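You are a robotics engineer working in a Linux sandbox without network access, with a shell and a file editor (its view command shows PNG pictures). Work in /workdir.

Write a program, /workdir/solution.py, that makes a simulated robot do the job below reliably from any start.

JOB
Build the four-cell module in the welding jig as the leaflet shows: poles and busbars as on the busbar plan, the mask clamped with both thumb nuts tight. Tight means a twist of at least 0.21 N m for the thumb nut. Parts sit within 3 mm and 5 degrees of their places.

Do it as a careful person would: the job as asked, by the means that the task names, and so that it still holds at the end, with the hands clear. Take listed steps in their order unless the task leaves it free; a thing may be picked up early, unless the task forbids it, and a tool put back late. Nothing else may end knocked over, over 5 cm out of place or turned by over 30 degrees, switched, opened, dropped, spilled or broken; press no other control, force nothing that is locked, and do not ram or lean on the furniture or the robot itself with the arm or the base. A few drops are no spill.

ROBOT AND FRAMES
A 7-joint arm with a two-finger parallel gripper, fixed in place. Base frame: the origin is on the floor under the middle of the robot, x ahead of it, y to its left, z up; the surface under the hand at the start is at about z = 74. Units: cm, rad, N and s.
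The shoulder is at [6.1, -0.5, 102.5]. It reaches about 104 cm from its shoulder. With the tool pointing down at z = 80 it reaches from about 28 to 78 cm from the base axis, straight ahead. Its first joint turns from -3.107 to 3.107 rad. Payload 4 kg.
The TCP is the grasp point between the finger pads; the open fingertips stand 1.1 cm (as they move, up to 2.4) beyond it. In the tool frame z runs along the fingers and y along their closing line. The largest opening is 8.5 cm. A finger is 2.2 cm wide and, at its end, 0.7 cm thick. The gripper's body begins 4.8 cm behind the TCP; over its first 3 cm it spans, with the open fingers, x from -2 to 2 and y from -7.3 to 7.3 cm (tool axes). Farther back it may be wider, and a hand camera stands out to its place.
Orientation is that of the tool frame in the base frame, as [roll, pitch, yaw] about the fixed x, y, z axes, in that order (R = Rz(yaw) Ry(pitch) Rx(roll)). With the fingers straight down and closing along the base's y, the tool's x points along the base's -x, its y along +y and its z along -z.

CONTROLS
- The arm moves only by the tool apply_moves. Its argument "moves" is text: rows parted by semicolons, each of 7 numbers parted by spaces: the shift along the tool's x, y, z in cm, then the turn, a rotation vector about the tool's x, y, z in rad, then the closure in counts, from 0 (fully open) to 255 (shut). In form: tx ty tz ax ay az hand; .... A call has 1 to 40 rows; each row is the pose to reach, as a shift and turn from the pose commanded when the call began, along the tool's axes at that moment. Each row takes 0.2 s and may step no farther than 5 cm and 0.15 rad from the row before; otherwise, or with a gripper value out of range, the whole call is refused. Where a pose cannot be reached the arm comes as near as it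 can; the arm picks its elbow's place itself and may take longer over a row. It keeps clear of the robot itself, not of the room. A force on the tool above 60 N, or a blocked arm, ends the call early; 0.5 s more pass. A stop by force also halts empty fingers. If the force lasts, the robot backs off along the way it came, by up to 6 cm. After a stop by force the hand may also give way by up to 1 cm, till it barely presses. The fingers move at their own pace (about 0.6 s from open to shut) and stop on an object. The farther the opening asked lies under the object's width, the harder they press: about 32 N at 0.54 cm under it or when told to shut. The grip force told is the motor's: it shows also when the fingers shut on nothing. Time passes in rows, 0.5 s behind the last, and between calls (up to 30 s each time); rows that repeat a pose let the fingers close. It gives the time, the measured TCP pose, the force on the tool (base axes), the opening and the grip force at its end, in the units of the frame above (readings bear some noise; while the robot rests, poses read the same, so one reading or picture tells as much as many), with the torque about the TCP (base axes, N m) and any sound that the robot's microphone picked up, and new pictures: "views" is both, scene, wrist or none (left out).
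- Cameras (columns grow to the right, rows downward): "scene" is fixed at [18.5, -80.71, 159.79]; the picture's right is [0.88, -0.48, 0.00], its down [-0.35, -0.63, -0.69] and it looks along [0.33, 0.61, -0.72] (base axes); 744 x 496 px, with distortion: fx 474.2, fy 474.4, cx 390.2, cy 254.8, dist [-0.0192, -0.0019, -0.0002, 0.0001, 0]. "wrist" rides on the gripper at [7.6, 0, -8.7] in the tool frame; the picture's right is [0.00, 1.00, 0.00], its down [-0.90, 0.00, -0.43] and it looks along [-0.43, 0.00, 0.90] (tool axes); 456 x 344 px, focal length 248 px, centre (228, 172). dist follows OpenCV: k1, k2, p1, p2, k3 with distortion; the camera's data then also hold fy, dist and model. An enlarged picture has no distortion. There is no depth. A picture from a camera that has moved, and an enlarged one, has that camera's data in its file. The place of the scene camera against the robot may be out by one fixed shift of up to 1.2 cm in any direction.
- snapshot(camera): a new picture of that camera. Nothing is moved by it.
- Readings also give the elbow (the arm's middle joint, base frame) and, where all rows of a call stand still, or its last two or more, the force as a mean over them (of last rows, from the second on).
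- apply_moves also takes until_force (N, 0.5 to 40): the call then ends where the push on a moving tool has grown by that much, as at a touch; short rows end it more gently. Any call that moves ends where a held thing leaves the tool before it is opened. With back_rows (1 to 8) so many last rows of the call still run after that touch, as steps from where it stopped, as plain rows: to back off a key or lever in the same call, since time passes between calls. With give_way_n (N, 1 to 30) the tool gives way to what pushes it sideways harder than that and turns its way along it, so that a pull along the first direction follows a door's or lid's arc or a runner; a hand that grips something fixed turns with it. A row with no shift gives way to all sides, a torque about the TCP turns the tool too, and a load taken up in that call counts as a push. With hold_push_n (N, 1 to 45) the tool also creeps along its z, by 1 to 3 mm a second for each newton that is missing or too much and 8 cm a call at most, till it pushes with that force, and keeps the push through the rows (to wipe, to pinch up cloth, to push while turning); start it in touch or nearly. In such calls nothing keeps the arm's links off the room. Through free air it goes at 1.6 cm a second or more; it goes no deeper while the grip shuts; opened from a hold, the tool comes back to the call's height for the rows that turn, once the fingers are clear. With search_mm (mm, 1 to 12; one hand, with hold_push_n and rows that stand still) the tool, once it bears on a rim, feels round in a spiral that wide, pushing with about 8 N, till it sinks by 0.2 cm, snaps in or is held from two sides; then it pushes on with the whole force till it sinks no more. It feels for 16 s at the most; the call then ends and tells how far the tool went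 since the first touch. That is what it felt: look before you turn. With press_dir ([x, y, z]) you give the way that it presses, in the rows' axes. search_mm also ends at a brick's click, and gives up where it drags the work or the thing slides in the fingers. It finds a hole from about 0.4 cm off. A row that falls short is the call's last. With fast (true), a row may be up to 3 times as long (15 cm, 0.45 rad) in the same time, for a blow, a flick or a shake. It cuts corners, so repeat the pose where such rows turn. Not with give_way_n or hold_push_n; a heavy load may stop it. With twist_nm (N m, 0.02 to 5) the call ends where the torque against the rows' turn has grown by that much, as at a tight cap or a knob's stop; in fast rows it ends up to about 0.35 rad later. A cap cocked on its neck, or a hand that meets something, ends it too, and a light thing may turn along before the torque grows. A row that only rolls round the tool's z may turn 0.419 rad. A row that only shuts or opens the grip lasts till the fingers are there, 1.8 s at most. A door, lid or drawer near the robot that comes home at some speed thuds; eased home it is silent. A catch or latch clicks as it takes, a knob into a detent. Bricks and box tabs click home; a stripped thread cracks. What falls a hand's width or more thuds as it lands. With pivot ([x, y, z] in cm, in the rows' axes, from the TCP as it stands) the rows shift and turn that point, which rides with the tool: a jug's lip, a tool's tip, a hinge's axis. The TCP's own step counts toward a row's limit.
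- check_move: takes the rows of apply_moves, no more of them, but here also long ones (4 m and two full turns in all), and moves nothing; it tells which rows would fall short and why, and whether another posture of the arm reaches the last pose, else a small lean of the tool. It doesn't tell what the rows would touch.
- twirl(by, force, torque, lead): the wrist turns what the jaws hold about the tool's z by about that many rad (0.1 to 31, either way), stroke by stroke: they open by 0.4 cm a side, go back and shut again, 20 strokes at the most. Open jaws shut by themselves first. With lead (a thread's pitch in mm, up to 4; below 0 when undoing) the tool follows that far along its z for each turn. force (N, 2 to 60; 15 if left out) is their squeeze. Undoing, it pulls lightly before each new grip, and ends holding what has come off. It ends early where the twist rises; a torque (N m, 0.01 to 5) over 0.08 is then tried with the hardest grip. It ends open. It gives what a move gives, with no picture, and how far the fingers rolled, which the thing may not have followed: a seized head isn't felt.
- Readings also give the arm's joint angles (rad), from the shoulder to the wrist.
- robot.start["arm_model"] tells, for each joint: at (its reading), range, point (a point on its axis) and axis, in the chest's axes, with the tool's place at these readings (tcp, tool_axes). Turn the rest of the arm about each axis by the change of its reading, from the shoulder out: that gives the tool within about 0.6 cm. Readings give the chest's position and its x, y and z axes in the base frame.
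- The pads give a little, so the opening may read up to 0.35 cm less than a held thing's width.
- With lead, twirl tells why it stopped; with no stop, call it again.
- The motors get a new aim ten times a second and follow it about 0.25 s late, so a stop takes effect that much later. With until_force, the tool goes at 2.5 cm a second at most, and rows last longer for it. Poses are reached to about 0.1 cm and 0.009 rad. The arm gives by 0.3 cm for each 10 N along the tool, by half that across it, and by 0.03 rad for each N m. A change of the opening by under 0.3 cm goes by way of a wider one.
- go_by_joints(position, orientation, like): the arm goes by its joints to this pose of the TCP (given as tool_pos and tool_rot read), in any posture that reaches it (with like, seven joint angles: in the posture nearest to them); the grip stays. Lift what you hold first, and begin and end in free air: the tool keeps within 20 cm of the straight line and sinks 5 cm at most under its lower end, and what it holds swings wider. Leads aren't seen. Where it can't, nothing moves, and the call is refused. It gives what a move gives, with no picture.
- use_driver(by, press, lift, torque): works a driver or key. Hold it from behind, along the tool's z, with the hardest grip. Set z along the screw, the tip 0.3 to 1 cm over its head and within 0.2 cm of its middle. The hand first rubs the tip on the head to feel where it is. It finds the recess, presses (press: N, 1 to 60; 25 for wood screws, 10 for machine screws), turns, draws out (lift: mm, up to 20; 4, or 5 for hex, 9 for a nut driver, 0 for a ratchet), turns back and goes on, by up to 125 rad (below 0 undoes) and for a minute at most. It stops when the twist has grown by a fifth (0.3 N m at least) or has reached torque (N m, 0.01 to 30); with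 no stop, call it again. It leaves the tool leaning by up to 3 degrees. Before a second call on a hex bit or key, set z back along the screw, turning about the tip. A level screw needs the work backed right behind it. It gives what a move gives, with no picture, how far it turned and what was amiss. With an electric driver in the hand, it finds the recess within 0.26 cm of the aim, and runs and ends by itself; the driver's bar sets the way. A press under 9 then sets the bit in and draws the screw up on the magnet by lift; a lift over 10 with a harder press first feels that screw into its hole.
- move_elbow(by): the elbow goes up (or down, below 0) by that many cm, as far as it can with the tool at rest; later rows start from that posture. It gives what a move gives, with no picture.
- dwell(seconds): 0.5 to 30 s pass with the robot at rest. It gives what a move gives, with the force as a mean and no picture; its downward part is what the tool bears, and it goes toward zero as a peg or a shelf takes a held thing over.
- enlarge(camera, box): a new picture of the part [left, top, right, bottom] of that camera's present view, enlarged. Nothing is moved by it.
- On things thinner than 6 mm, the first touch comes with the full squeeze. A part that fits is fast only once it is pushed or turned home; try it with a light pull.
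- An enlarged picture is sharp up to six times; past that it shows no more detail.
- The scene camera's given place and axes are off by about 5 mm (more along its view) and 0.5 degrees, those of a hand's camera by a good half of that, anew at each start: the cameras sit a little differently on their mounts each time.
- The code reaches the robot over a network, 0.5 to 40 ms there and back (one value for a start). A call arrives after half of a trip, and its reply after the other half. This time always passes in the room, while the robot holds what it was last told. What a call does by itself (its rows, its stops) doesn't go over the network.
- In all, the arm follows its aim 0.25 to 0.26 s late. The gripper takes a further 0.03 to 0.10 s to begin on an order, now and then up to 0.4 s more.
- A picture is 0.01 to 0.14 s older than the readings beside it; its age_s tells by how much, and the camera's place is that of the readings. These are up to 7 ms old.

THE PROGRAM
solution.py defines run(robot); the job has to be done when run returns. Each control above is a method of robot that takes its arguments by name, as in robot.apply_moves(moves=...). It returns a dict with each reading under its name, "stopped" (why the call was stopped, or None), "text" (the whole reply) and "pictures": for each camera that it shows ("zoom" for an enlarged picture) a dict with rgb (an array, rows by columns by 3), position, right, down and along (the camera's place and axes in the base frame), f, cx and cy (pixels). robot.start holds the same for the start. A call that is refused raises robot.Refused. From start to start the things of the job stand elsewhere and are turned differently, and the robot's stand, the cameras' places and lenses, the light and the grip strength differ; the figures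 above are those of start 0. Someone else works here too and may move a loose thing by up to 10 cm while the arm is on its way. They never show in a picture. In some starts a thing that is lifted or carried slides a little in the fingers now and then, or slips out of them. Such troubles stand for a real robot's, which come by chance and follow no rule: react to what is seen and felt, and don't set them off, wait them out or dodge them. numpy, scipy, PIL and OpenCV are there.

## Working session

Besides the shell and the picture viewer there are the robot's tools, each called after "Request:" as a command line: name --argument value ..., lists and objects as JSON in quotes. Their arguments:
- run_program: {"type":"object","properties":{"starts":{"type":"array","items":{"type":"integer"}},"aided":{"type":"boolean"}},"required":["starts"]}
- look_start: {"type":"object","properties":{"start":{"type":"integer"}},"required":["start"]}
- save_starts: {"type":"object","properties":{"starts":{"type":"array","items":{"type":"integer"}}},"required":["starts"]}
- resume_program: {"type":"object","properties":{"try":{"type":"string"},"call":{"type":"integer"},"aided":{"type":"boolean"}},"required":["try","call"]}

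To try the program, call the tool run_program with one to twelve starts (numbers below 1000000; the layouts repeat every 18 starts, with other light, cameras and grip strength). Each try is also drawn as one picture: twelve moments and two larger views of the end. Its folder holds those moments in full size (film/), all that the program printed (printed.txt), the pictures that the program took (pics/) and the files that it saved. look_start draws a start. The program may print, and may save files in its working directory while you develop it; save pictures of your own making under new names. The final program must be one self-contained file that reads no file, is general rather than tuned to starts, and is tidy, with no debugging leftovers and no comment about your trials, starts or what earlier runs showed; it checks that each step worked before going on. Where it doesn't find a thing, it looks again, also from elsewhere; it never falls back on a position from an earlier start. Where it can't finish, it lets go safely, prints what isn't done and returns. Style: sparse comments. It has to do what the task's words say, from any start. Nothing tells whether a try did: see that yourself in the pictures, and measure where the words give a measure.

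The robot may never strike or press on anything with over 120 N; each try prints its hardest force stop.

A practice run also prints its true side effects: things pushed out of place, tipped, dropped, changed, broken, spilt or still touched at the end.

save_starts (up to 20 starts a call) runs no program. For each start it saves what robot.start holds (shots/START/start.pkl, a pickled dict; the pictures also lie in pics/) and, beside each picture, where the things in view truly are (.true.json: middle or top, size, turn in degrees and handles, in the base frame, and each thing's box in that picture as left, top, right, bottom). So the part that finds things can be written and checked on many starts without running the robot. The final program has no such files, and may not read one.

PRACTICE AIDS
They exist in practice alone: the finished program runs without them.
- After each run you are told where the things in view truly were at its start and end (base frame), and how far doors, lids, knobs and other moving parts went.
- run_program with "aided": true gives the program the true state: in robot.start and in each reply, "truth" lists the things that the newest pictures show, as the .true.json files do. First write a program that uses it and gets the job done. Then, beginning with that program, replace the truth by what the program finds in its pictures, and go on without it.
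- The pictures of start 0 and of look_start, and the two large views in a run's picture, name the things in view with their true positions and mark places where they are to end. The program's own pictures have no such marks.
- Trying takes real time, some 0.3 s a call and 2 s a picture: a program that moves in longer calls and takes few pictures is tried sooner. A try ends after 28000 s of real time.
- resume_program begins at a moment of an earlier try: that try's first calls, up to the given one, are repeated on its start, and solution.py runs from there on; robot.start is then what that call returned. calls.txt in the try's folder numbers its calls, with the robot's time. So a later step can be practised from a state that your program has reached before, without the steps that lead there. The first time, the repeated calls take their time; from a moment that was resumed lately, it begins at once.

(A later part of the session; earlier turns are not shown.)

```bash
cd /workdir/dev; cat h_plan.py i_handle.py
```

```text
# ---------------------------------------------------------------- choosing a grip

Grip = collections.namedtuple("Grip", "T width")
Pick = collections.namedtuple("Pick", "grip opening run merit")

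# The grip in which a part is fitted: the fingertips' height on it, the closing direction and the width.
FITTING = {CELL: (7.6, EY, 5.4), PLATE: (7.6, EY, 6.2), SEPARATOR: (7.6, EX, 0.3), COVER: (-0.15, EY, 5.4),
           MASK: (0.8, EY, 5.4), NUT: (0.3, EY, 2.72), LINK: (0.12, EY, 1.8), RED_BAR: (0.12, EY, 1.8),
           BLACK_BAR: (0.12, EY, 1.8)}
MAX_LEAN = 1.1
# How far a part that is set down keeps from other things: by choice, and at a pinch.
MARGINS = (2.0, 0.9)


def make_grip(tip, approach, closing, width):
    return Grip(pose(tip - tip_reach(width) * approach, axes(approach, closing)), width)


@functools.cache
def fitting_grips(shape):
    height, closing, width = FITTING[shape]
    turns = np.arange(0, 2 * PI - 0.01, PI / 12 if shape is NUT else PI)
    shifts = (0, 1.5, -1.5, 3, -3) if shape in (COVER, MASK) else (0,)
    slants = (0, 0.2, -0.2, 0.4, -0.4) if shape in (PLATE, COVER, MASK) else (0,)
    heights = (height, 0) if shape is COVER else (height,)
    grips = [make_grip(np.array([x, 0, z + 1.1 * abs(slant)]) + 1.5 * slant * EX * (shape is PLATE),
                       np.sin(slant) * EX - np.cos(slant) * EZ, rot(turn * EZ) @ closing, width)
             for turn, x, z, slant in itertools.product(turns, shifts, heights, slants)]
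    if shape is SEPARATOR:
        # One that has fallen over is taken by its long edges, with the hand aslant.
        for face, side, slant, beyond in itertools.product((EX, -EX), (EY, -EY), (0.75, 0.95), (0.2, 0.8)):
            tip = 8.8 * EZ + (beyond - 1.1 * np.sin(slant)) * face
            grips.append(make_grip(tip, np.cos(slant) * face - np.sin(slant) * EZ, side, 6.2))
    return grips


@functools.cache
def turning_grips(shape):
    """Grips from all sides, for a part that has to be set down anew before it can be fitted."""
    size = shape.high - shape.low
    if shape is NUT:
        holds = [(heading(angle), size[0], 1.14 * EZ) for angle in np.arange(0, PI, PI / 12)]
        holds.append((EZ, size[2], 0.84 * EZ))
    elif shape in BUSBARS:
        holds = [(EX, size[0], 0.1 * EZ), (EY, size[1], 0.45 * EZ)]
    elif shape in (COVER, MASK):
        holds = [(EY, size[1], np.array([x, 0, shape.blocks[0, 2]])) for x in (0, 3, -3, 6, -6)]
    else:
        holds = [(axis, axis @ size, height * EZ) for axis in (EX, EY) for height in (8.6, 7.0, 5.5, 3.5)]
    grips = []
    for (closing, width, centre), side, beyond in itertools.product(holds, (1, -1), (1.2, 0.7, 0.2, -0.1, -0.5)):
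        for angle in np.arange(0, 2 * PI - 0.01, PI / 16):
            approach = rot(angle * closing) @ (EX if closing[2] else -EZ)
            if beyond > -0.2 or np.abs(approach).max() < 0.9 and shape.radius > 5:
                grips.append(make_grip(centre + beyond * approach, approach, side * closing, width))
    if shape in BUSBARS:
        for y, slant, side in itertools.product((0, 0.5, -0.5, 0.9, -0.9), np.arange(-5, 6) * PI / 16, (1, -1)):
            tip = np.array([0, y, 0.27 + 1.1 * abs(np.sin(slant))])
            grips.append(make_grip(tip, np.sin(slant) * EY - np.cos(slant) * EZ, side * EX, 0.89))
    return grips


@functools.cache
def skew_grips(shape):
    """Grips on two opposite edges of a part that lies flat and is too far off for the hand to stand square."""
    if shape not in (COVER, MASK, CELL, PLATE):
        return []
    centre, half = shape.blocks[0, :3], shape.blocks[0, 3:6]
    along, through = (EX, EZ) if shape in (COVER, MASK) else (EZ, EX)
    grips = []
    for skew, slant, shift, face in itertools.product((0.12, -0.12, 0.2, -0.2, 0.27, -0.27, 0.34, -0.34),
                                                      np.arange(-3, 4) * 0.2, np.arange(-2, 3) * 0.25, (1, -1)):
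        closing, inward = (rot(skew * along) @ axis for axis in (EY, face * through))
        edge = np.sign(closing) * half * (1 - along)
        upper = -edge * np.sign(face * through @ edge) @ inward
        for bite, side in itertools.product((0.9, 0.5), (1, -1)):
            width = 2 * edge @ closing - max(-2 * upper - bite, 0) * np.tan(abs(skew))
            tip = centre + shift * half * along + (upper + bite - 1.1 * abs(np.sin(slant))) * inward
            grips.append(make_grip(tip, np.cos(slant) * inward + np.sin(slant) * along, side * closing, width))
    return grips


class Planner(Mover):
    """Decides how a part is gripped and where it is carried to."""

    def __init__(self, robot):
        super().__init__(robot)
        self.setbacks, self.failed = 0, []

    def rated(self, body, grip):
        """The pick with this grip on the body where it is, or None."""
        T = body.T @ grip.T
        if lean(T) > MAX_LEAN or not self.arm.allows(T, 0.3) or self.room(T[None], grip.width, but=body)[0] < -0.08:
            return None
        if body.shape is not NUT and clearance(hand_shape(grip.width + 0.15, True), T, [body])[0] < 0:
            return None
        depth = tip_reach(grip.width) - lowest(body.shape, inv(grip.T))
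        run = min(depth, 4.5) + 1.2
        poses = np.array([backed(T, d) for d in np.arange(0.25, run + 0.5, 0.75)])
        options = []
        for spare in (2.2, 1.5, 1.0, 0.6):
            opening = min(grip.width + spare, MAX_OPENING)
            options.append((min(self.room(poses, opening, but=body).min(), (opening - grip.width) / 2), opening))
        play, opening = max(options, key=lambda option: round(option[0], 1))
        if play < 0.05 or not self.arm.reaches(poses[-1]):
            return None
        off_centre = np.linalg.norm(apply(inv(grip.T), body.shape.middle)[:2])
        skew = 0 if body.shape is NUT else np.arccos(min(np.abs(grip.T[:3, 1]).max(), 1))
        failures = sum(np.dot(gap(T, other), (1, 5)) < 3 for other in self.failed)
        return Pick(grip, opening, run, 2 * min(play, 0.7) + 0.5 * min(depth, 2.5) - 0.12 * off_centre - 3 * skew
                    - 0.1 * abs(self.arm.spin(T)) - lean(T) ** 2 - 0.6 * failures)

    def picks(self, body, grips):
        """The picks that these grips allow; setbacks shuffle their merits, so that another one gets tried."""
        luck = np.random.default_rng(self.setbacks).normal(size=len(grips)) * 0.12 * self.setbacks
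        picks = [(self.rated(body, grip), bonus) for grip, bonus in zip(grips, luck)]
        return [pick._replace(merit=pick.merit + bonus) for pick, bonus in picks if pick is not None]

    def feasible(self, body, pick):
        T = body.T @ pick.grip.T
        return (self.way_up(backed(T, pick.run), pick.opening) is not None
                and self.way_up(T, pick.grip.width, Body(body.shape, inv(pick.grip.T)), body) is not None)

    def leads_on(self, body, P):
        """Whether the body, if it were left at P, could be gripped to be fitted or to be set upright."""
        if P[2, 2] > 0.9 or body.shape is SEPARATOR:
            grips = fitting_grips(body.shape)
        else:
            grips = [grip for grip in turning_grips(body.shape) if lean(grip.T) < 0.9 and lean(P @ grip.T) < 0.9]
        T, body.T = body.T, P
        picks = (self.rated(body, grip) for grip in grips)
        result = any(pick is not None and self.feasible(body, pick) for pick in picks)
        body.T = T
        return result

    def free_spots(self, body, margin):
        """Bare places on the table within easy reach, the roomiest first; the smaller the margin, the more."""
        bench = self.bench
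        places = bench.places(1 + margin)
        places = places[bench.inset(places) > 2 + 3 * margin]
        reach = np.linalg.norm(places - self.arm.shoulder[:2], axis=1)
        points = np.column_stack([places, np.full(len(places), bench.ground + 0.4)])
        others = [other for other in bench.scene(body) if other is not bench.table]
        free = clearance(DOT, placed(DOT, points, UPRIGHT), others, 10)
        score = free - 0.25 * np.maximum(np.abs(reach - 51) - 7, 0) - 0.08 * np.linalg.norm(points - body.middle, axis=1)
        score -= 0.4 * np.maximum(places[:, 1] - bench.border[:, 1].max() + 22, 0)
        score[(free < 2 + margin) | (reach > 68) | (reach < 28)] = -np.inf
        spots = []
        while len(spots) < 32 / margin ** 2 and np.isfinite(score.max()):
            spots.append(points[np.argmax(score)] - 0.4 * EZ)
            score[np.linalg.norm(points - spots[-1], axis=1) < 4 * margin] = -np.inf
        return np.reshape(spots, (-1, 3))

    def resting_poses(self, body, rest, margin):
        """The poses in which the body could lie on the table that way up, the best placed first."""
        shape, bench, spots = body.shape, self.bench, self.free_spots(body, margin)
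        yaws = Rotation.from_rotvec(np.arange(0, 2 * PI, PI / 8)[:, None] * EZ).as_matrix()
        poses = placed(shape, np.repeat(spots, len(yaws), 0), np.tile(yaws @ rest, (len(spots), 1, 1)))
        poses[:, 2, 3] = bench.ground - lowest(shape, pose(rotation=rest))
        corners = np.array(list(itertools.product(*zip(shape.low, shape.high), [1])))
        inset = bench.inset((corners @ poses.transpose(0, 2, 1))[..., :2].reshape(-1, 2)).reshape(-1, 8).min(1)
        others = [other for other in bench.scene(body) if other is not bench.table]
        return poses[(inset > 1.5 * margin) & (clearance(shape, poses, others) > margin)]

    def resting_place(self, body, grip, poses, margin):
        """The best of these poses in which the part can be left from this grip, or None."""
        shape, bench, arm = body.shape, self.bench, self.arm
        sunk = 0.3 + 0.6 * (shape in BUSBARS)
        if not len(poses) or lowest(hand_shape(grip.width, True), poses[0] @ grip.T) < bench.ground - sunk:
            return None
        others = [other for other in bench.scene(body) if other is not bench.table]
        hand = hand_shape(min(grip.width + 1.5, MAX_OPENING), True)
        for distance in (0, 1.5, 3, 5):
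            poses = poses[clearance(hand, poses @ backed(grip.T, distance), others, 2) > 0.75 * margin]
        options = [(2 * rank / len(poses) + 0.2 * abs(arm.spin(T)) + arm.outward(P[:3, 3]) @ (P[:3, 2] - T[:3, 2]), rank)
                   for rank, (P, T) in enumerate(zip(poses, poses @ grip.T)) if arm.allows(T, margin)]
        for P in (poses[rank] for _, rank in sorted(options)[:60]):
            if self.way_up(shifted(P @ grip.T, 0.4 * EZ), grip.width, Body(shape, inv(grip.T)), body) and self.leads_on(body, P):
                return P
        return None

    def rests(self, shape):
        """The ways in which a part may be left on the table, the most useful first."""
        if shape is SEPARATOR:
            return [ON_FACE, ON_FACE.T]
        if shape in (CELL, PLATE):
            return [UPRIGHT, ON_FACE, ON_FACE.T, ON_EDGE, ON_EDGE.T]
        return [UPRIGHT, ON_EDGE, ON_EDGE.T]

    def seat_merit(self, seat, grip, body):
        """How well a seat suits a grip: the camera sees most from the side of the jig's middle. None if not at all."""
        T = seat @ grip.T
        if not self.arm.allows(T) or lean(T) > MAX_LEAN or self.room(T[None], grip.width, but=body)[0] < -0.2:
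            return None
        toward = (self.bench.jig.T[:3, 3] - T[:3, 3]) @ T[:3, 0]
        return np.clip(0.1 * toward, -0.6, 0.6) - 2 * max(abs(self.arm.spin(T)) - 2.0, 0) - 5 * lean(T)

    def plan(self, body, seats):
        """How to take the body: the pick, and the seat or else the resting place that it is carried to."""
        options = [(pick, seat, self.seat_merit(seat, pick.grip, body))
                   for pick in self.picks(body, fitting_grips(body.shape)) for seat in seats]
        options = [(pick.merit + merit_, pick, seat) for pick, seat, merit_ in options if merit_ is not None]
        for _, pick, seat in sorted(options, key=lambda option: -option[0])[:40]:
            if self.feasible(body, pick):
                return pick, seat, True
        for grips in (turning_grips, skew_grips):
            picks = self.picks(body, grips(body.shape))
            for rest, margin in itertools.product(self.rests(body.shape), MARGINS):
                leans = [lean(pose(rotation=rest) @ pick.grip.T) for pick in picks]
                ranked = sorted((angle ** 2 - pick.merit, i) for i, (angle, pick) in enumerate(zip(leans, picks))
                                if angle < MAX_LEAN)
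                poses = self.resting_poses(body, rest, margin) if ranked else []
                for pick in (picks[i] for _, i in ranked[:int(30 * margin)]):
                    if self.feasible(body, pick):
                        place = self.resting_place(body, pick.grip, poses, margin)
                        if place is not None:
                            return pick, place, False
        raise Trouble("the %s cannot be gripped where it is" % body.shape.name, body.middle)

    def grippable(self, body, seats):
        try:
            return bool(self.plan(body, seats))
        except Trouble:
            return False


# ---------------------------------------------------------------- picking up and setting down

SQUARE_HOLD = np.array([0.3, 0.03, 0.1, 0.004, 0.1, 0.004])
SKEW_HOLD = np.array([0.4, 0.2, 0.4, 0.15, 0.15, 0.02])


class Held(Body):
    """A part in the fingers, with the pose in which it was gripped and the opening that was read then."""

    def __init__(self, shape, grip, reading):
        super().__init__(shape, inv(grip.T), True)
        self.gripped = self.anchor = self.T
        self.width, self.reading = grip.width, reading

    def likelihood(self, body, view):
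        """A fit's score, less what speaks against it: parts slide downward, and seldom swing."""
        pads = (tip_reach(self.width) - 0.5) * EZ
        slide = apply(body.T @ inv(self.gripped), pads) - pads
        astray = np.linalg.norm(np.cross(slide, view.tool[2, :3])) + max(slide @ view.tool[2, :3], 0)
        return (body.score - 0.13 * astray - 0.3 * gap(body.T, self.gripped)[1]
                - 0.2 * (not between_pads(self.shape, body.T, self.width)[0]))


class Handler(Planner):
    """Picks parts up and sets them down."""

    def approach(self, T):
        """Goes straight to a pose nearby if that way is free."""
        poses = dense([self.arm.aim, T])
        gaps = self.room(poses, self.arm.width, self.held)
        turn = abs(self.arm.spin(T) - self.arm.present_spin())
        if gap(poses[0], T)[0] < 20 and turn < 0.8 and gaps.min() > min(gaps[0], gaps[-1], 1) - 0.1:
            self.go([T], 2.5)
        else:
            self.travel(T)

    def expect(self, body, views):
        if not self.bench.confirm(body, views):
            raise Trouble("the %s is no longer where it was" % body.shape.name, body.middle)

    def look_from_afar(self, body, pick):
        """Makes sure from a safe height that the body and the tall things round it are still in their places."""
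        arm = self.arm
        T = backed(body.T @ pick.grip.T, pick.run)
        far = [P for P in (backed(T, d) for d in (11, 8, 5, 2)) if arm.reaches(P) and self.way_up(P, MAX_OPENING)
               and self.room(P[None], MAX_OPENING)[0] > 1]
        if not far:
            far = [self.viewpoint(body.middle, 26, np.clip(arm.spin(T), -2.3, 2.3)), self.way_up(T, pick.opening)[-1]]
        self.travel(next(P for P in far if P is not None))
        arm.rest()
        tall = [other for other in self.bench.loose if other is not body and other.shape in (CELL, PLATE)
                and np.linalg.norm(other.middle - body.middle) < 22 and not self.setbacks]
        views = [self.picture(body.middle, body.shape.radius + 1.5)]
        self.expect(body, views)
        whole = [self.picture()] if tall else []
        for other in tall:
            if self.bench.exposure(other, whole) > 0.7:
                self.expect(other, whole)
        return views

    def close_on(self, body, pick, views):
        """Looks once more from close by, puts the fingers round the body and shuts them."""
        arm = self.arm
        arm.set_opening(pick.opening)
        self.approach(backed(body.T @ pick.grip.T, pick.run))
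        arm.rest()
        close = [self.picture(body.middle, body.shape.radius + 0.5)]
        self.expect(body, close)
        self.bench.confirm(body, close + views)
        T = body.T @ pick.grip.T
        if gap(arm.aim, T)[1] > 0.2:
            raise Trouble("the %s lies otherwise than it seemed" % body.shape.name)
        self.go([backed(T, pick.run - 0.3), T], 0.5, until_force=8)
        if gap(arm.aim, T)[0] > 0.45:
            self.go([backed(arm.aim, pick.run)], 1.0)
            raise Trouble("the fingers met something beside the %s" % body.shape.name, body.middle)
        arm.set_opening(0)
        if arm.width > pick.grip.width + 0.3:
            arm.rest(1.0)
        width = arm.width
        if abs(width - pick.grip.width) > 0.45:
            arm.set_opening(pick.opening)
            self.go([backed(arm.aim, pick.run)], 1.0)
            raise Trouble("the grip on the %s is %.1f cm wide" % (body.shape.name, width), body.middle)

    def take(self, body, seats):
        """Grips the body and lifts it. Returns where it is to go and whether that is its seat."""
        arm = self.arm
        pick = self.plan(body, seats)[0]
        try:
            views = self.look_from_afar(body, pick)
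            pick, goal, final = self.plan(body, seats)
            self.close_on(body, pick, views)
        except Trouble:
            self.failed.append(body.T @ pick.grip.T)
            raise
        self.bench.loose.remove(body)
        self.held = Held(body.shape, pick.grip, arm.width)
        if not self.go([shifted(arm.aim, 2.6 * EZ)], 0.5, until_force=20):
            self.bench.loose.append(self.let_go())
            raise Trouble("the %s does not come free" % body.shape.name, body.middle)
        return goal, final

    def measure_hold(self, anew=False):
        """Finds the part's pose between the fingers; anew, it also allows for its having slid."""
        held, arm = self.held, self.arm
        arm.rest()
        self.check_hold()
        radius = min(held.shape.radius, 9) + (1.5 if anew else 0.6)
        view = self.picture(apply(arm.aim @ held.T, held.shape.middle), radius)
        square = np.abs(held.T[1, :3]).max() > 0.998 or held.shape is NUT
        slack, scene = SQUARE_HOLD if square else SKEW_HOLD, self.bench.scene()
        before, worth = held.T, functools.partial(held.likelihood, view=view)
        fit([held], [view], scene, (0.5, 0.25, 0.1), slack, [held.anchor])
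        if anew or worth(held) < 0.62:
            others = [Body(held.shape, T, True) for T in slid_poses(held.shape, held.gripped, view, square)]
            for other in others:
                fit([other], [view], scene, (0.4, 0.2, 0.1), slack * [1, 1, 3, 1, 1, 1])
            best = max(others, key=worth, default=held)
            if worth(best) > worth(held) + 0.05:
                held.T, held.anchor, held.score = best.T, best.T, best.score
        if held.score < 0.4:
            held.T = before
            arm.rest()
            self.check_hold()
            raise Trouble("the %s is not seen in the fingers" % held.shape.name, arm.aim[:3, 3])
        return view

    def let_go(self, run=4.0):
        """Opens the fingers and backs away from the part, which is returned as it then stands."""
        arm, held = self.arm, self.held
        body = Body(held.shape, arm.measured() @ held.T)
        poses = np.array([backed(arm.aim, d) for d in (0.3, 1, 2, 3)])
        openings = [min(held.width + spare, MAX_OPENING) for spare in (1.6, 1.1, 0.7)]
        self.held = None
        arm.set_opening(max(openings, key=lambda opening: round(min(self.room(poses, opening).min(), 0.2), 2)))
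        if run:
            self.go([backed(arm.aim, run)], 0.8)
        return body

    def set_down(self, place):
        """Lowers the held part till it, or else a fingertip, touches the table."""
        held, ground = self.held, self.bench.ground
        self.travel(shifted(place, 4 * EZ) @ inv(held.T))
        try:
            self.measure_hold(True)
        except Trouble:
            if self.held is None:
                raise
        T = place @ inv(held.T)
        if not self.arm.reaches(T) or lean(T) > MAX_LEAN + 0.2:
            T = self.arm.aim
        T = shifted(T, (ground - min(lowest(held.shape, T @ held.T), lowest(hand_shape(held.width, True), T))) * EZ)
        if self.go([shifted(T, 2 * EZ), shifted(T, 0.6 * EZ)], 0.5, until_force=8):
            self.go([shifted(T, -0.6 * EZ)], 0.12, until_force=3)
        body = self.let_go(5)
        body.T = shifted(body.T, (ground - lowest(body.shape, body.T)) * EZ)
        self.bench.loose.append(body)

    def put_aside(self):
        """Leaves the held part on a bare place of the table."""
        held = self.held
        body, grip = Body(held.shape, self.arm.aim @ held.T), Grip(inv(held.T), held.width)
        for rest, margin in itertools.product(self.rests(held.shape), MARGINS):
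            if lean(pose(rotation=rest) @ grip.T) < MAX_LEAN:
                place = self.resting_place(body, grip, self.resting_poses(body, rest, margin), margin)
                if place is not None:
                    return self.set_down(place)
        spots = self.free_spots(body, MARGINS[1])
        if not len(spots):
            raise Trouble("there is no place to put the %s down" % held.shape.name)
        T = self.arm.with_spin(spots[0], -EZ, 0)
        self.set_down(shifted(T @ held.T, (T[2, 3] - min(lowest(held.shape, T @ held.T), T[2, 3] - 2.5)) * EZ))
```

```bash
cd /workdir/dev; cat j_job.py x_dev.py; cat resume.py t.sh v.py ed.py
```

```text
# ---------------------------------------------------------------- the job

# Heights above its seat at which a part enters something narrow.
GATES = {PLATE: (WALL_TOP,), SEPARATOR: (WALL_TOP,), CELL: (STACK_TOP, 9.8, WALL_TOP), COVER: (1.0, 0.4),
         LINK: (0.6,), RED_BAR: (0.6,), BLACK_BAR: (0.6,), MASK: (2.1, 0.45), NUT: (0.5,)}
NUDGES = [(0, 0), (0, 0), (0, 1), (0, -1), (1, 0), (-1, 0), (0, 2), (0, -2)]
QUARTER = rot(PI / 2 * EZ)
MASK_SEAT = BOSS_TOP + 0.15
PITCH, THREAD_START = 0.125, 0.95
SNUG, TIGHT = 0.07, 0.32
PATIENCE = 8

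# The module in the order of the leaflet, in the jig's frame: x to the back, y to the left.
STEPS = (
    [(PLATE, pose([0, y, 0], QUARTER)) for y in PLATE_SEATS]
    + [(SEPARATOR, pose([0, y, 0], QUARTER)) for y in SLOT_SEATS]
    + [(CELL, pose([0, y, 0], QUARTER.T if k % 2 else QUARTER)) for k, y in enumerate(CELL_SEATS)]
    + [(COVER, pose([0, 0, STACK_TOP], QUARTER))]
    + [(LINK, pose([x * POLE_ROW, y, BOSS_TOP], QUARTER)) for x, y in zip((1, -1, 1), SLOT_SEATS)]
    + [(shape, pose([-POLE_ROW, y, BOSS_TOP], QUARTER)) for shape, y in ((RED_BAR, 5.92), (BLACK_BAR, -5.92))]
    + [(MASK, pose([0, 0, MASK_SEAT], QUARTER))]
    + [(NUT, pose([0, y, MASK_SEAT + 1.9])) for y in POST_SEATS]
)


class Builder(Handler):
    """Fits the parts one after the other."""

    mask_down = clamped = False

    def seats(self, shape, seat):
        """The poses that count as the seat."""
        seat = self.bench.jig.T @ seat
        if shape is NUT:
            return [seat @ pose(rotation=rot(angle * EZ)) for angle in np.arange(0, 2 * PI, PI / 6)]
        return [seat] if shape is CELL else [seat, seat @ HALF_TURN]

    def sits(self, body, seats):
        apart = body.middle - apply(seats[0], body.shape.middle)
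        if body.shape is NUT:
            return np.linalg.norm(apart[:2]) < 0.3 and -0.4 < apart[2] < THREAD_START + 0.25 and body.T[2, 2] > 0.98
        return np.linalg.norm(apart) < 0.28 and min(gap(body.T, seat)[1] for seat in seats) < 0.07

    def choose(self, shape, seats):
        """The part of this shape to be fitted next: one that is in the way, or else the handiest."""
        bench = self.bench
        if not any(body.shape is shape for body in bench.loose):
            self.search_table([shape], True)
        bodies = [body for body in bench.loose if body.shape is shape]
        bodies.sort(key=lambda body: np.linalg.norm(body.middle - self.arm.shoulder) - 50 * body.T[2, 2]
                    - 200 * (clearance(shape, body.T, [bench.jig] + bench.mounted)[0] < 1))
        if not bodies:
            raise Trouble("no %s is in sight" % shape.name)
        for body in bodies:
            if self.grippable(body, seats):
                return body
        if not (self.setbacks and self.make_way(bodies[0], seats)) and self.setbacks % 3 == 2:
            bench.forget(bodies[0])
            raise Trouble("what seemed a %s cannot be gripped" % shape.name)
        return bodies[0]

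    def make_way(self, body, seats):
        """Moves aside a part that keeps the fingers from the body, if there is one."""
        loose = self.bench.loose
        for other in [other for other in loose if other is not body and clearance(body.shape, body.T, [other], 9)[0] < 9]:
            loose.remove(other)
            hinders = self.grippable(body, seats)
            loose.append(other)
            if hinders and self.grippable(other, []):
                self.set_down(self.take(other, [])[0])
                return True
        return False

    def fetch(self, shape, seats):
        """Ends with such a part in the grip that it is fitted in; returns its seat."""
        body = self.choose(shape, seats)
        for _ in range(5):
            goal, final = self.take(body, seats)
            if final:
                return goal
            self.set_down(goal)
            body = self.bench.loose[-1]
        raise Trouble("the %s could not be set upright" % shape.name, body.middle)

    def height(self, seat):
        return (self.arm.measured() @ self.held.T)[2, 3] - seat[2, 3]

    def line_up(self, goal):
        """Brings the held part to a pose close by, checking in pictures."""
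        corners = np.array([self.held.shape.low, self.held.shape.high * [1, 1, 0]])
        T = goal @ inv(self.held.T)
        for _ in range(2):
            self.go([T], 0.8)
            view = self.measure_hold()
            if np.abs(apply(view.tool @ self.held.T, corners) - apply(goal, corners))[:, :2].max() < 0.09:
                break
            T = goal @ inv(self.held.T) @ blend(np.eye(4), inv(view.tool) @ self.arm.aim, 0.4)
        else:
            self.go([T], 0.8)

    def hover(self, seat):
        """Carries the part to just above its seat."""
        held = self.held
        self.travel(shifted(seat, (GATES[held.shape][0] + 3.5) * EZ) @ inv(held.T))
        self.measure_hold(True)
        T = seat @ inv(held.T)
        if not self.arm.allows(T) or self.room(T[None], held.width)[0] < -0.35 or lean(T) > 0.1 and held.shape is NUT:
            raise Trouble("the %s sits askew in the fingers" % held.shape.name)

    def lower(self, seat, firmness):
        """Lowers the part, slowly where it is narrow, till something bears it."""
        for gate in GATES[self.held.shape] + (0,):
            for level, speed, force in ((gate + 0.35, 0.5, 9), (gate - 0.45, 0.12, 5)):
                drop = self.height(seat) - level
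                if drop > 0.2 and not self.go([shifted(self.arm.aim, -drop * EZ)], speed, until_force=force * firmness):
                    return

    def give_way(self):
        """Moves with a push from the side, if there is one."""
        push = self.arm.rest() * [1, 1, 0]
        if np.linalg.norm(push) < 1.2:
            return False
        give = 0.015 + 0.0003 * np.sum(self.held.T[:3, 3] ** 2)
        self.go([shifted(self.arm.aim, 0.3 * EZ + unit(push) * min(give * np.linalg.norm(push), 0.2))], 0.3)
        return True

    def insert(self, seat):
        shape = self.held.shape
        level, stops = GATES[shape][0] + 0.4, []
        for attempt, nudge in enumerate(NUDGES):
            self.line_up(shifted(seat, np.r_[0.12 * np.array(nudge), level]))
            for _ in range(4):
                self.lower(seat, 1 + 0.15 * attempt)
                if self.height(seat) > 0.15:
                    self.measure_hold()
                level = self.height(seat) + 0.5
                if level < 0.7:
                    return
                if not self.give_way():
                    # Twice at one height past the last narrow place is the seat: the part has slid in the fingers.
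                    stops.append(self.arm.aim[2, 3])
                    past = level < GATES[shape][-1] - 1.5 or shape in BUSBARS and level < 0.85
                    if past and np.ptp(stops[-2:]) < 0.15 < len(stops) - 1:
                        return
                    break
            self.go([shifted(self.arm.aim, (level - self.height(seat)) * EZ)], 0.5)
        self.go([shifted(self.arm.aim, (GATES[shape][0] + 1 - level) * EZ)], 0.6)
        raise Trouble("the %s does not go in" % shape.name, seat[:3, 3])

    def best_fit(self, body, views, favour):
        """The body as the views show it, at its seat or near it; a pose that counts as seated is favoured so much."""
        scene = self.bench.scene(body)
        tries = [Body(body.shape, T) for T in [body.seat] + [shifted(body.T, rise * EZ) for rise in (0, 0.35, 0.7)]]
        fit(tries[:1], views, scene, (0.25, 0.15, 0.1), np.array([0.1, 0.1, 0.02, 0.01, 0.01, 0.02]))
        for other in tries[1:]:
            fit([other], views, scene, (0.4, 0.2, 0.1), np.array([0.3, 0.3, 0.3, 0.1, 0.1, 0.1]))
        return max(tries, key=lambda other: other.score + favour * self.sits(other, [body.seat]))

    def inspect(self, body):
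        """Checks from two sides that the body sits in its seat, and that others of its kind are still in theirs."""
        bench, arm, shape = self.bench, self.arm, body.shape
        top = apply(body.seat, (shape.high[2] - 1) * EZ)
        arm.rest()
        near = np.linalg.norm(arm.aim[:3, 3] - top) < 9 and lean(arm.aim) < 1
        views = [self.picture(top, min(shape.radius, 9) + 0.6)] if near else []
        middle, spin = np.r_[bench.jig.T[:2, 3], top[2]], np.clip(arm.present_spin(), -2.2, 2.2)
        stations = [(spin - np.copysign(1.5, spin), (0, 0)), (spin, (0, 0))][:2 - len(views)]
        views += self.look_round(middle, 23, stations, [(middle, 9.5)])
        seen = self.best_fit(body, views, 0.08)
        if seen.score < max(0.52 - 0.06 * self.setbacks, 0.3):
            raise Trouble("the %s is not seen in its seat" % shape.name, top)
        if not self.sits(seen, [body.seat]):
            body.T = seen.T
            raise Trouble("the %s is not down in its seat" % shape.name, top if self.setbacks else None)
        kin = [other for other in bench.mounted if other.shape is shape or {other.shape, shape} <= set(BUSBARS)]
        bench.mount(body)
        for other in kin:
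            seen = self.best_fit(other, views, 0.15)
            if seen.evidence > 10 and (seen.score < 0.35 or not self.sits(seen, [other.seat])):
                bench.mounted.remove(other)
                bench.loose.append(other)
                raise Trouble("a fitted %s has left its seat" % other.shape.name, other.middle)

    def reach_for(self, nut):
        """Puts the open fingers round a nut that is on its stud."""
        arm = self.arm
        position = nut.middle - NUT.middle + fitting_grips(NUT)[0].T[:3, 3]
        T = pose(position, axes(-EZ, arm.aim[:3, 1]))
        if gap(arm.aim, T)[0] < 0.25 and arm.width > 3.5:
            return
        arm.set_opening(4.4)
        if np.linalg.norm((arm.aim[:3, 3] - position)[:2]) > 0.6:
            self.go([backed(arm.aim, 3)], 0.8)
            T = arm.with_spin(position, -EZ, 0)
            self.travel(backed(T, 3))
        if not self.go([T], 0.5, until_force=8) and gap(arm.aim, T)[0] > 0.4:
            self.go([backed(arm.aim, 3)], 1.0)
            raise Trouble("the fingers met something beside the thumb nut", nut.middle)

    def nut_gap(self, nut, seat):
        """Measures how far the nut between the open fingers stands above the mask."""
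        self.arm.rest()
        view = self.picture(nut.middle, 2.8)
        tries = [Body(NUT, pose([*seat[:2, 3], nut.middle[2] - NUT.middle[2] - drop])) for drop in (0, 0.3, 0.6, -0.3)]
        for body in tries:
            fit([body], [view], self.bench.scene(nut), (0.3, 0.15, 0.1), np.array([0.03, 0.03, 0.5, 0.02, 0.02, 1e-3]))
        best = max(tries, key=lambda body: body.score)
        if best.score < 0.45 or not self.sits(best, [seat]):
            self.go([backed(self.arm.aim, 4)], 0.8)
            raise Trouble("the thumb nut is not seen on its stud", nut.middle)
        nut.T, nut.score = pose([*seat[:2, 3], best.T[2, 3]]), best.score
        return nut.T[2, 3] - seat[2, 3]

    def run_down(self, nut, seat):
        """Screws the nut down till it is just short of the mask, which one nut alone would tip."""
        height = start = self.nut_gap(nut, seat)
        for count in range(7):
            if height < 0.34:
                return
            if count >= 2 and height > start - 0.15:
                break
            self.reach_for(nut)
            turn, snug = self.arm.twirl(min((height - 0.22) / PITCH * 2 * PI, 15.7), SNUG, PITCH)
            nut.T[2, 3] -= turn / (2 * PI) * PITCH / 2
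            height = self.nut_gap(nut, seat)
            if snug and height < 0.5:
                return
            if snug:
                self.arm.twirl(-3, TIGHT, PITCH)
        self.go([backed(self.arm.aim, 4)], 0.8)
        nut.caught = height < THREAD_START - 0.25
        raise Trouble("the thumb nut does not run down its stud", nut.middle)

    def tighten(self, torque):
        """Turns the nut between the fingers till the torque is met; returns how far that was."""
        total = 0
        for _ in range(4):
            turn, met = self.arm.twirl(15.7, torque, PITCH)
            total += turn
            if met:
                return total
        self.go([backed(self.arm.aim, 4)], 0.8)
        raise Trouble("a thumb nut does not get tight")

    def clamp(self):
        """Brings the mask down level, then tightens the nuts by turns till neither gives any more."""
        nuts = self.bench.mounted[-2:]
        if not self.mask_down:
            self.reach_for(nuts[1])
            self.tighten(SNUG)
            self.arm.twirl(-4, TIGHT, PITCH)
            self.mask_down = True
        turns = []
        for nut in nuts * 4:
            nut.T[2, 3] = nut.seat[2, 3] + 0.1 * (len(turns) < 2)
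            self.reach_for(nut)
            turns.append(self.tighten(TIGHT))
            self.clamped = len(turns) > 2 and max(turns[-2:]) < 1.5
            if self.clamped:
                break
        self.go([backed(self.arm.aim, 3)], 0.8)
        if not self.clamped:
            raise Trouble("the thumb nuts keep giving")

    def pending(self):
        """The numbers of the steps that are still to be done."""
        return sorted(set(range(len(STEPS))) - {body.step for body in self.bench.mounted})

    def do_step(self, step):
        bench, (shape, seat) = self.bench, STEPS[step]
        seats = self.seats(shape, seat)
        there = [body for body in bench.loose if body.shape is shape and self.sits(body, seats)]
        if there and getattr(there[0], "caught", True):
            body = there[0]
            seat = min(seats, key=lambda seat: gap(seat, body.T)[1])
            if shape is NUT:
                self.reach_for(body)
        else:
            seat = self.fetch(shape, seats)
            self.hover(seat)
            self.insert(shifted(seat, THREAD_START * EZ * (shape is NUT)))
            body = self.let_go(0 if shape is NUT else 4)
            bench.loose.append(body)
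        body.step, body.seat = step, seat
        if shape is NUT:
            self.run_down(body, seat)
            bench.mount(body)
        else:
            self.inspect(body)

    def recover(self, trouble):
        if self.held is not None:
            self.put_aside()
        if trouble.place is not None:
            self.look_again(trouble.place)
            if self.bench.lacking(STOCK) and self.setbacks == 1:
                self.search_table(STOCK)

    def build(self):
        surveyed, trouble = False, None
        while not self.clamped and self.setbacks < PATIENCE:
            try:
                if trouble is not None:
                    self.recover(trouble)
                if not surveyed:
                    self.take_stock()
                    surveyed = True
                elif self.pending():
                    self.do_step(self.pending()[0])
                else:
                    self.clamp()
                self.setbacks, trouble = 0, None
            except Trouble as setback:
                print("Setback: %s." % setback)
                self.setbacks, trouble = self.setbacks + 1, setback

    def withdraw(self):
        """Puts down whatever is held and takes the hand clear."""
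        for _ in range(3):
            try:
                if self.held is not None:
                    self.put_aside()
                up = self.way_up(self.arm.aim, self.arm.width) or [self.arm.aim]
                self.go(up + [backed(up[-1], 5)] * self.arm.reaches(backed(up[-1], 5)))
                return
            except Trouble as setback:
                print("Setback: %s." % setback)


def run(robot):
    builder = Builder(robot)
    builder.build()
    builder.withdraw()
    if builder.clamped:
        print("The module is built and both thumb nuts are tight.")
    else:
        left = collections.Counter(STEPS[step][0].name for step in builder.pending())
        print("Not done:", ", ".join(["fitting %d x %s" % (count, name) for name, count in left.items()]
                                     + ["tightening the thumb nuts"]))


# ================= development tracing (not part of the final program)
import time as _time, pickle as _pickle, traceback as _tb
np.set_printoptions(suppress=True, precision=2, linewidth=200)
_log = open("trace.txt", "w")
_st = dict(n=0, pic=0, depth=0, t=0.0)
def LOG(*a):
    print("%6.1f #%d" % (_st["t"], _st["n"]), " " * _st["depth"], *a, file=_log, flush=True)
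def _p(T):
    return "%s r%s" % (T[:3, 3], np.round(np.degrees(rotvec(T[:3, :3])), 1))
_init = Arm.__init__
def _ai(s, robot):
    _st["start"] = dict(arm_model=robot.start["arm_model"], f=robot.start["pictures"]["wrist"]["f"]); _init(s, robot)
Arm.__init__ = _ai
_send = Arm.send
def _as(s, poses, grips=None, **o):
    r = _send(s, poses, grips, **o)
    if not r and not s.reply["stopped"]:
        LOG("SHORT", len(poses), _p(poses[-1]), "got", _p(s.measured()), s.reply["joint angles"], " | ".join(l for l in s.reply["text"].split("\n") if not l.startswith(("t:", "tool_", "ft_", "moment", "width", "grasp_f", "joint an", "chest"))))
    return r
Arm.send = _as
class _Robot:
    def __init__(s, r): s.r, s.start, s.Refused = r, r.start, r.Refused
    def __getattr__(s, name):
        def call(**k):
            _st["n"] += 1
            r = getattr(s.r, name)(**k)
            _st["t"] = r.get("t", _st["t"])
            if name in ("snapshot", "enlarge"):
                _st["pic"] += 1
            else:
                opts = {a: b for a, b in k.items() if a != "moves"}
                if r.get("stopped") or "heard" in r["text"] or "reach" in r["text"] or name not in ("apply_moves", "dwell") or (opts and name != "dwell" and np.linalg.norm(r.get("ft_force", 0)) > 7):
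                    txt = r["text"] if name not in ("apply_moves", "dwell") or (r.get("stopped") and not opts) or "reach" in r["text"] or "heard" in r["text"] else (r["stopped"] or "")[:90]
                    txt = " | ".join(l for l in txt.split("\n") if not l.startswith(("t:", "tool_", "ft_", "moment", "width", "grasp_f", "joint an", "elbow", "chest")))
                    LOG(name, opts, np.array(r.get("tool_pos", 0)), "F", np.array(r.get("ft_force", 0)), "w", r.get("width"), txt)
            return r
        return call
_views = []
def _wrap(cls, name, after=None, quiet=False):
    old = getattr(cls, name)
    def new(self, *a, **k):
        if not quiet: LOG(name, *[x.shape.name + _p(x.T) if isinstance(x, Body) else x.name if isinstance(x, Shape) else "" for x in a])
        _st["depth"] += not quiet
        t = _time.process_time()
        try:
            r = old(self, *a, **k)
        except Trouble as e:
            if not getattr(e, "seen", 0): LOG("TROUBLE", name, e); e.seen = 1
            raise
        finally:
            _st["depth"] -= not quiet
        if after: after(self, r, *a)
        if quiet and _time.process_time() - t > 4: LOG(name, "cpu %.0f" % (_time.process_time() - t))
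        return r
    setattr(cls, name, new)
def _b(b): return (b.shape.name, b.T.copy(), b.held, b.score, getattr(b, "width", 0))
def _state(m):
    B = m.bench
    return dict(fix=View.fix, gain=View.gain, border=B.border, fixtures=[_b(b) for b in B.fixtures], loose=[_b(b) for b in B.loose],
                mounted=[_b(b) for b in B.mounted], held=m.held and _b(m.held), aim=m.arm.aim, grip=m.arm.grip)
def _keep(m, v, *a):
    c = v.reported
    _views.append(dict(n=_st["n"], pic=dict(rgb=cv2.imencode(".png", v.rgb)[1].tobytes(), f=v.f, cx=v.centre[0] + .5, cy=v.centre[1] + .5, position=c[:3, 3], along=c[:3, 2], down=c[:3, 1]), width=v.opening, state=_state(m)))
_states = {}
def _mark(m, *a): _states[_st["n"]] = _state(m)
_wrap(Mover, "picture", _keep, True)
def _stock(m, r):
    LOG("fix", _p(View.fix), "ground", m.bench.ground)
    for b in m.bench.scene(): LOG("  ", b.shape.name, _p(b.T), "%.2f" % b.score)
_wrap(Mover, "take_stock", _stock)
_wrap(Bench, "find_parts", None, True)
_seek = seek
def seek(shape, count, views, places, *a):
    t = _time.process_time(); r = _seek(shape, count, views, places, *a)
    if _st["n"] > 50 or len(r) < count: LOG("seek", shape.name, count, len(places), "tumbled" * bool(a[3:4] and a[3]), [_p(b.T) + " %.2f" % b.score for b in r], "cpu %.0f" % (_time.process_time() - t))
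    return r
_wrap(Planner, "plan", lambda m, r, body, *a: LOG("plan final", r[2], "open %.1f/%.1f run %.1f lean %.2f/%.2f spin %.2f merit %.2f" % (r[0].opening, r[0].grip.width, r[0].run, lean(body.T @ r[0].grip.T), lean(r[1] @ r[0].grip.T), m.arm.spin(body.T @ r[0].grip.T), r[0].merit), "to", _p(r[1])), True)
_wrap(Bench, "confirm", lambda m, r, body, *a: LOG("confirm", body.shape.name, r, _p(body.T), "%.2f" % body.score), True)
def _hold(m, v, *a):
    P = inv(m.bench.jig.T) @ v.tool @ m.held.T
    LOG("hold", m.held.T[:3, 3], "pitch %.1f" % np.degrees(np.arctan2(m.held.T[0, 2], -m.held.T[2, 2])), "%.2f" % m.held.score, "jig", P[:3, 3], "up", np.degrees(P[:2, 2]), "yaw %.1f" % np.degrees(np.arctan2(P[1, 0], P[0, 0])), "w", m.arm.width, "F", m.arm.force)
_wrap(Handler, "measure_hold", _hold, True)
for _n in ("take", "set_down", "put_aside"): _wrap(Handler, _n, _mark)
for _n in ("look_again", "search_table"): _wrap(Mover, _n, _mark)
_wrap(Handler, "let_go", lambda m, b, *a: LOG("left at", _p(inv(m.bench.jig.T) @ b.T)), True)
_wrap(Builder, "nut_gap", lambda m, r, nut, seat: LOG("nut gap %.2f score %.2f" % (r, nut.score), "tool", (inv(seat) @ m.arm.measured())[:3, 3]), True)
_wrap(Builder, "give_way", lambda m, r: LOG("give way", r), True)
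for _n in ("hover", "insert", "run_down", "clamp", "reach_for"): _wrap(Builder, _n, _mark)
_wrap(Builder, "lower", lambda m, r, seat, *a: LOG("lowered to %.2f" % m.height(seat)), True)
_wrap(Builder, "best_fit", lambda m, b, body, views, favour: LOG("inspect" if favour < 0.1 else "recheck", b.shape.name, _p(inv(body.seat) @ b.T), "%.2f ev %.0f views %d" % (b.score, b.evidence, len(views))), True)
_wrap(Builder, "inspect", None, True)
_wrap(Builder, "recover", None)
_wrap(Builder, "make_way", None)
_unt = Mover.untwist
def _u(m):
    LOG("UNTWIST", m.arm.reply["joint angles"]); _unt(m); LOG("untwisted", m.arm.reply["joint angles"])
Mover.untwist = _u
_mount = Builder.do_step
def _f(m, *a):
    _mark(m); LOG("STEP", a[0], STEPS[a[0]][0].name, m.arm.reply["joint angles"])
    try: return _mount(m, *a)
    except Trouble as e:
        if not getattr(e, "seen", 0): LOG("TROUBLE mount", e); e.seen = 1
        raise
Builder.do_step = _f
_run = run
def run(robot):
    t = _time.time()
    try:
        _run(_Robot(robot))
    except Exception:
        LOG(_tb.format_exc()); print(_tb.format_exc()[-300:])
    finally:
        LOG("END real %.0f cpu %.0f" % (_time.time() - t, _time.process_time()))
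        _pickle.dump(dict(views=_views, states=_states, start=_st.get("start")), open("trace.pkl", "wb"))
"""resume.py RUN_K CALL 'code using m' : dev build that goes on from a moment of an earlier try"""
import sys,pickle,base64,zlib,subprocess,numpy as np
run,call,code=sys.argv[1].replace('_','_start'),int(sys.argv[2]),sys.argv[3]
t=pickle.load(open(f'/workdir/runs/{run}/trace.pkl','rb'))
S={v['n']:v['state'] for v in t['views']}; S.update(t['states'])
n=max(k for k in S if k<=call); print('state of call',n)
st=t.get('start') or pickle.load(open('/workdir/shots/%d/start.pkl'%(int(run.split('start')[1])%18),'rb'))
start=dict(arm_model=st['arm_model'],f=st['f'] if 'f' in st else st['pictures']['wrist']['f'])
blob=base64.b64encode(zlib.compress(pickle.dumps((S[n],start,call)))).decode()
open('/tmp/x_res.py','w').write('''
import base64 as _b64, zlib as _zl
_S,_START,_CALL=_pickle.loads(_zl.decompress(_b64.b64decode("%s")))
_ALL={s.name:s for s in (TABLE,WALL,JIG,RACK,TRAY,LEAFLET,PLAN,CELL,PLATE,SEPARATOR,COVER,MASK,NUT,LINK,RED_BAR,BLACK_BAR)}
def _mk(t):
    b=Body(_ALL[t[0]],t[1].copy(),t[2]); b.score=t[3]; b.width=t[4]; b.reading=t[4]; b.gripped=b.anchor=b.T.copy(); return b
def _run(robot):
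    robot.start={**robot.start,"arm_model":_START["arm_model"],"pictures":{"wrist":dict(rgb=np.zeros((344,456,3),np.uint8),f=_START["f"])}}
    _st["n"]=_CALL
    m=Builder(robot); B=m.bench; View.fix,View.gain=_S["fix"],_S["gain"]; B.border=_S["border"]
    B.fixtures,B.loose,B.mounted=([_mk(t) for t in _S[k]] for k in ("fixtures","loose","mounted"))
    B.table,B.jig,B.tray,B.rack=B.fixtures[:4]
    for b in B.mounted:
        b.step=min((k for k in range(len(STEPS)) if STEPS[k][0] is b.shape),key=lambda k:gap(B.jig.T@STEPS[k][1],b.T)[0]); b.seat=b.T.copy() if b.shape is not NUT else B.jig.T@STEPS[b.step][1]
    m.held=_S["held"] and _mk(_S["held"]); m.arm.grip=_S["grip"]
    m.take_stock=lambda: None
    exec(%r,{**globals(),"m":m,"B":B,"arm":m.arm})
'''%(blob,code))
subprocess.run(['./make.sh','x_dev.py','/tmp/x_res.py'])
#!/bin/bash
# t.sh run_start 'from' 'to' [maxlines]
sed -n "/$2/,/$3/p" /workdir/runs/${1/_/_start}/trace.txt | sed 's/mean force: [^|]*| //; s/: the force on the tool.*//; s/apply_moves {.until_force.: /uf /; s/  */ /g; s/\[ /[/g; s/ \]/]/g; s/plan final/plan/' | grep -v -E "seek .*\[\] cpu|find_parts cpu" | uniq -f2 | cut -c1-${W:-170} | head -${4:-60}
import sys; sys.path.insert(0,'/workdir/dev')
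from tools import *
a=sys.argv[1:]; sc=1.2; cols=3; plain=False; ims=[]
for x in a:
    if x.startswith('s='): sc=float(x[2:])
    elif x.startswith('c='): cols=int(x[2:])
    elif x=='p': plain=not plain
    elif '_' in x: run=x.replace('_','_start')
    else: ims.append(over(run,int(x),sc,plain))
show(ims,min(cols,len(ims)))
def sub(f,a,b,n=1):
    f='/workdir/dev/'+f; s=open(f).read(); assert a in s,(f,a); open(f,'w').write(s.replace(a,b) if n==0 else s.replace(a,b,n))
```

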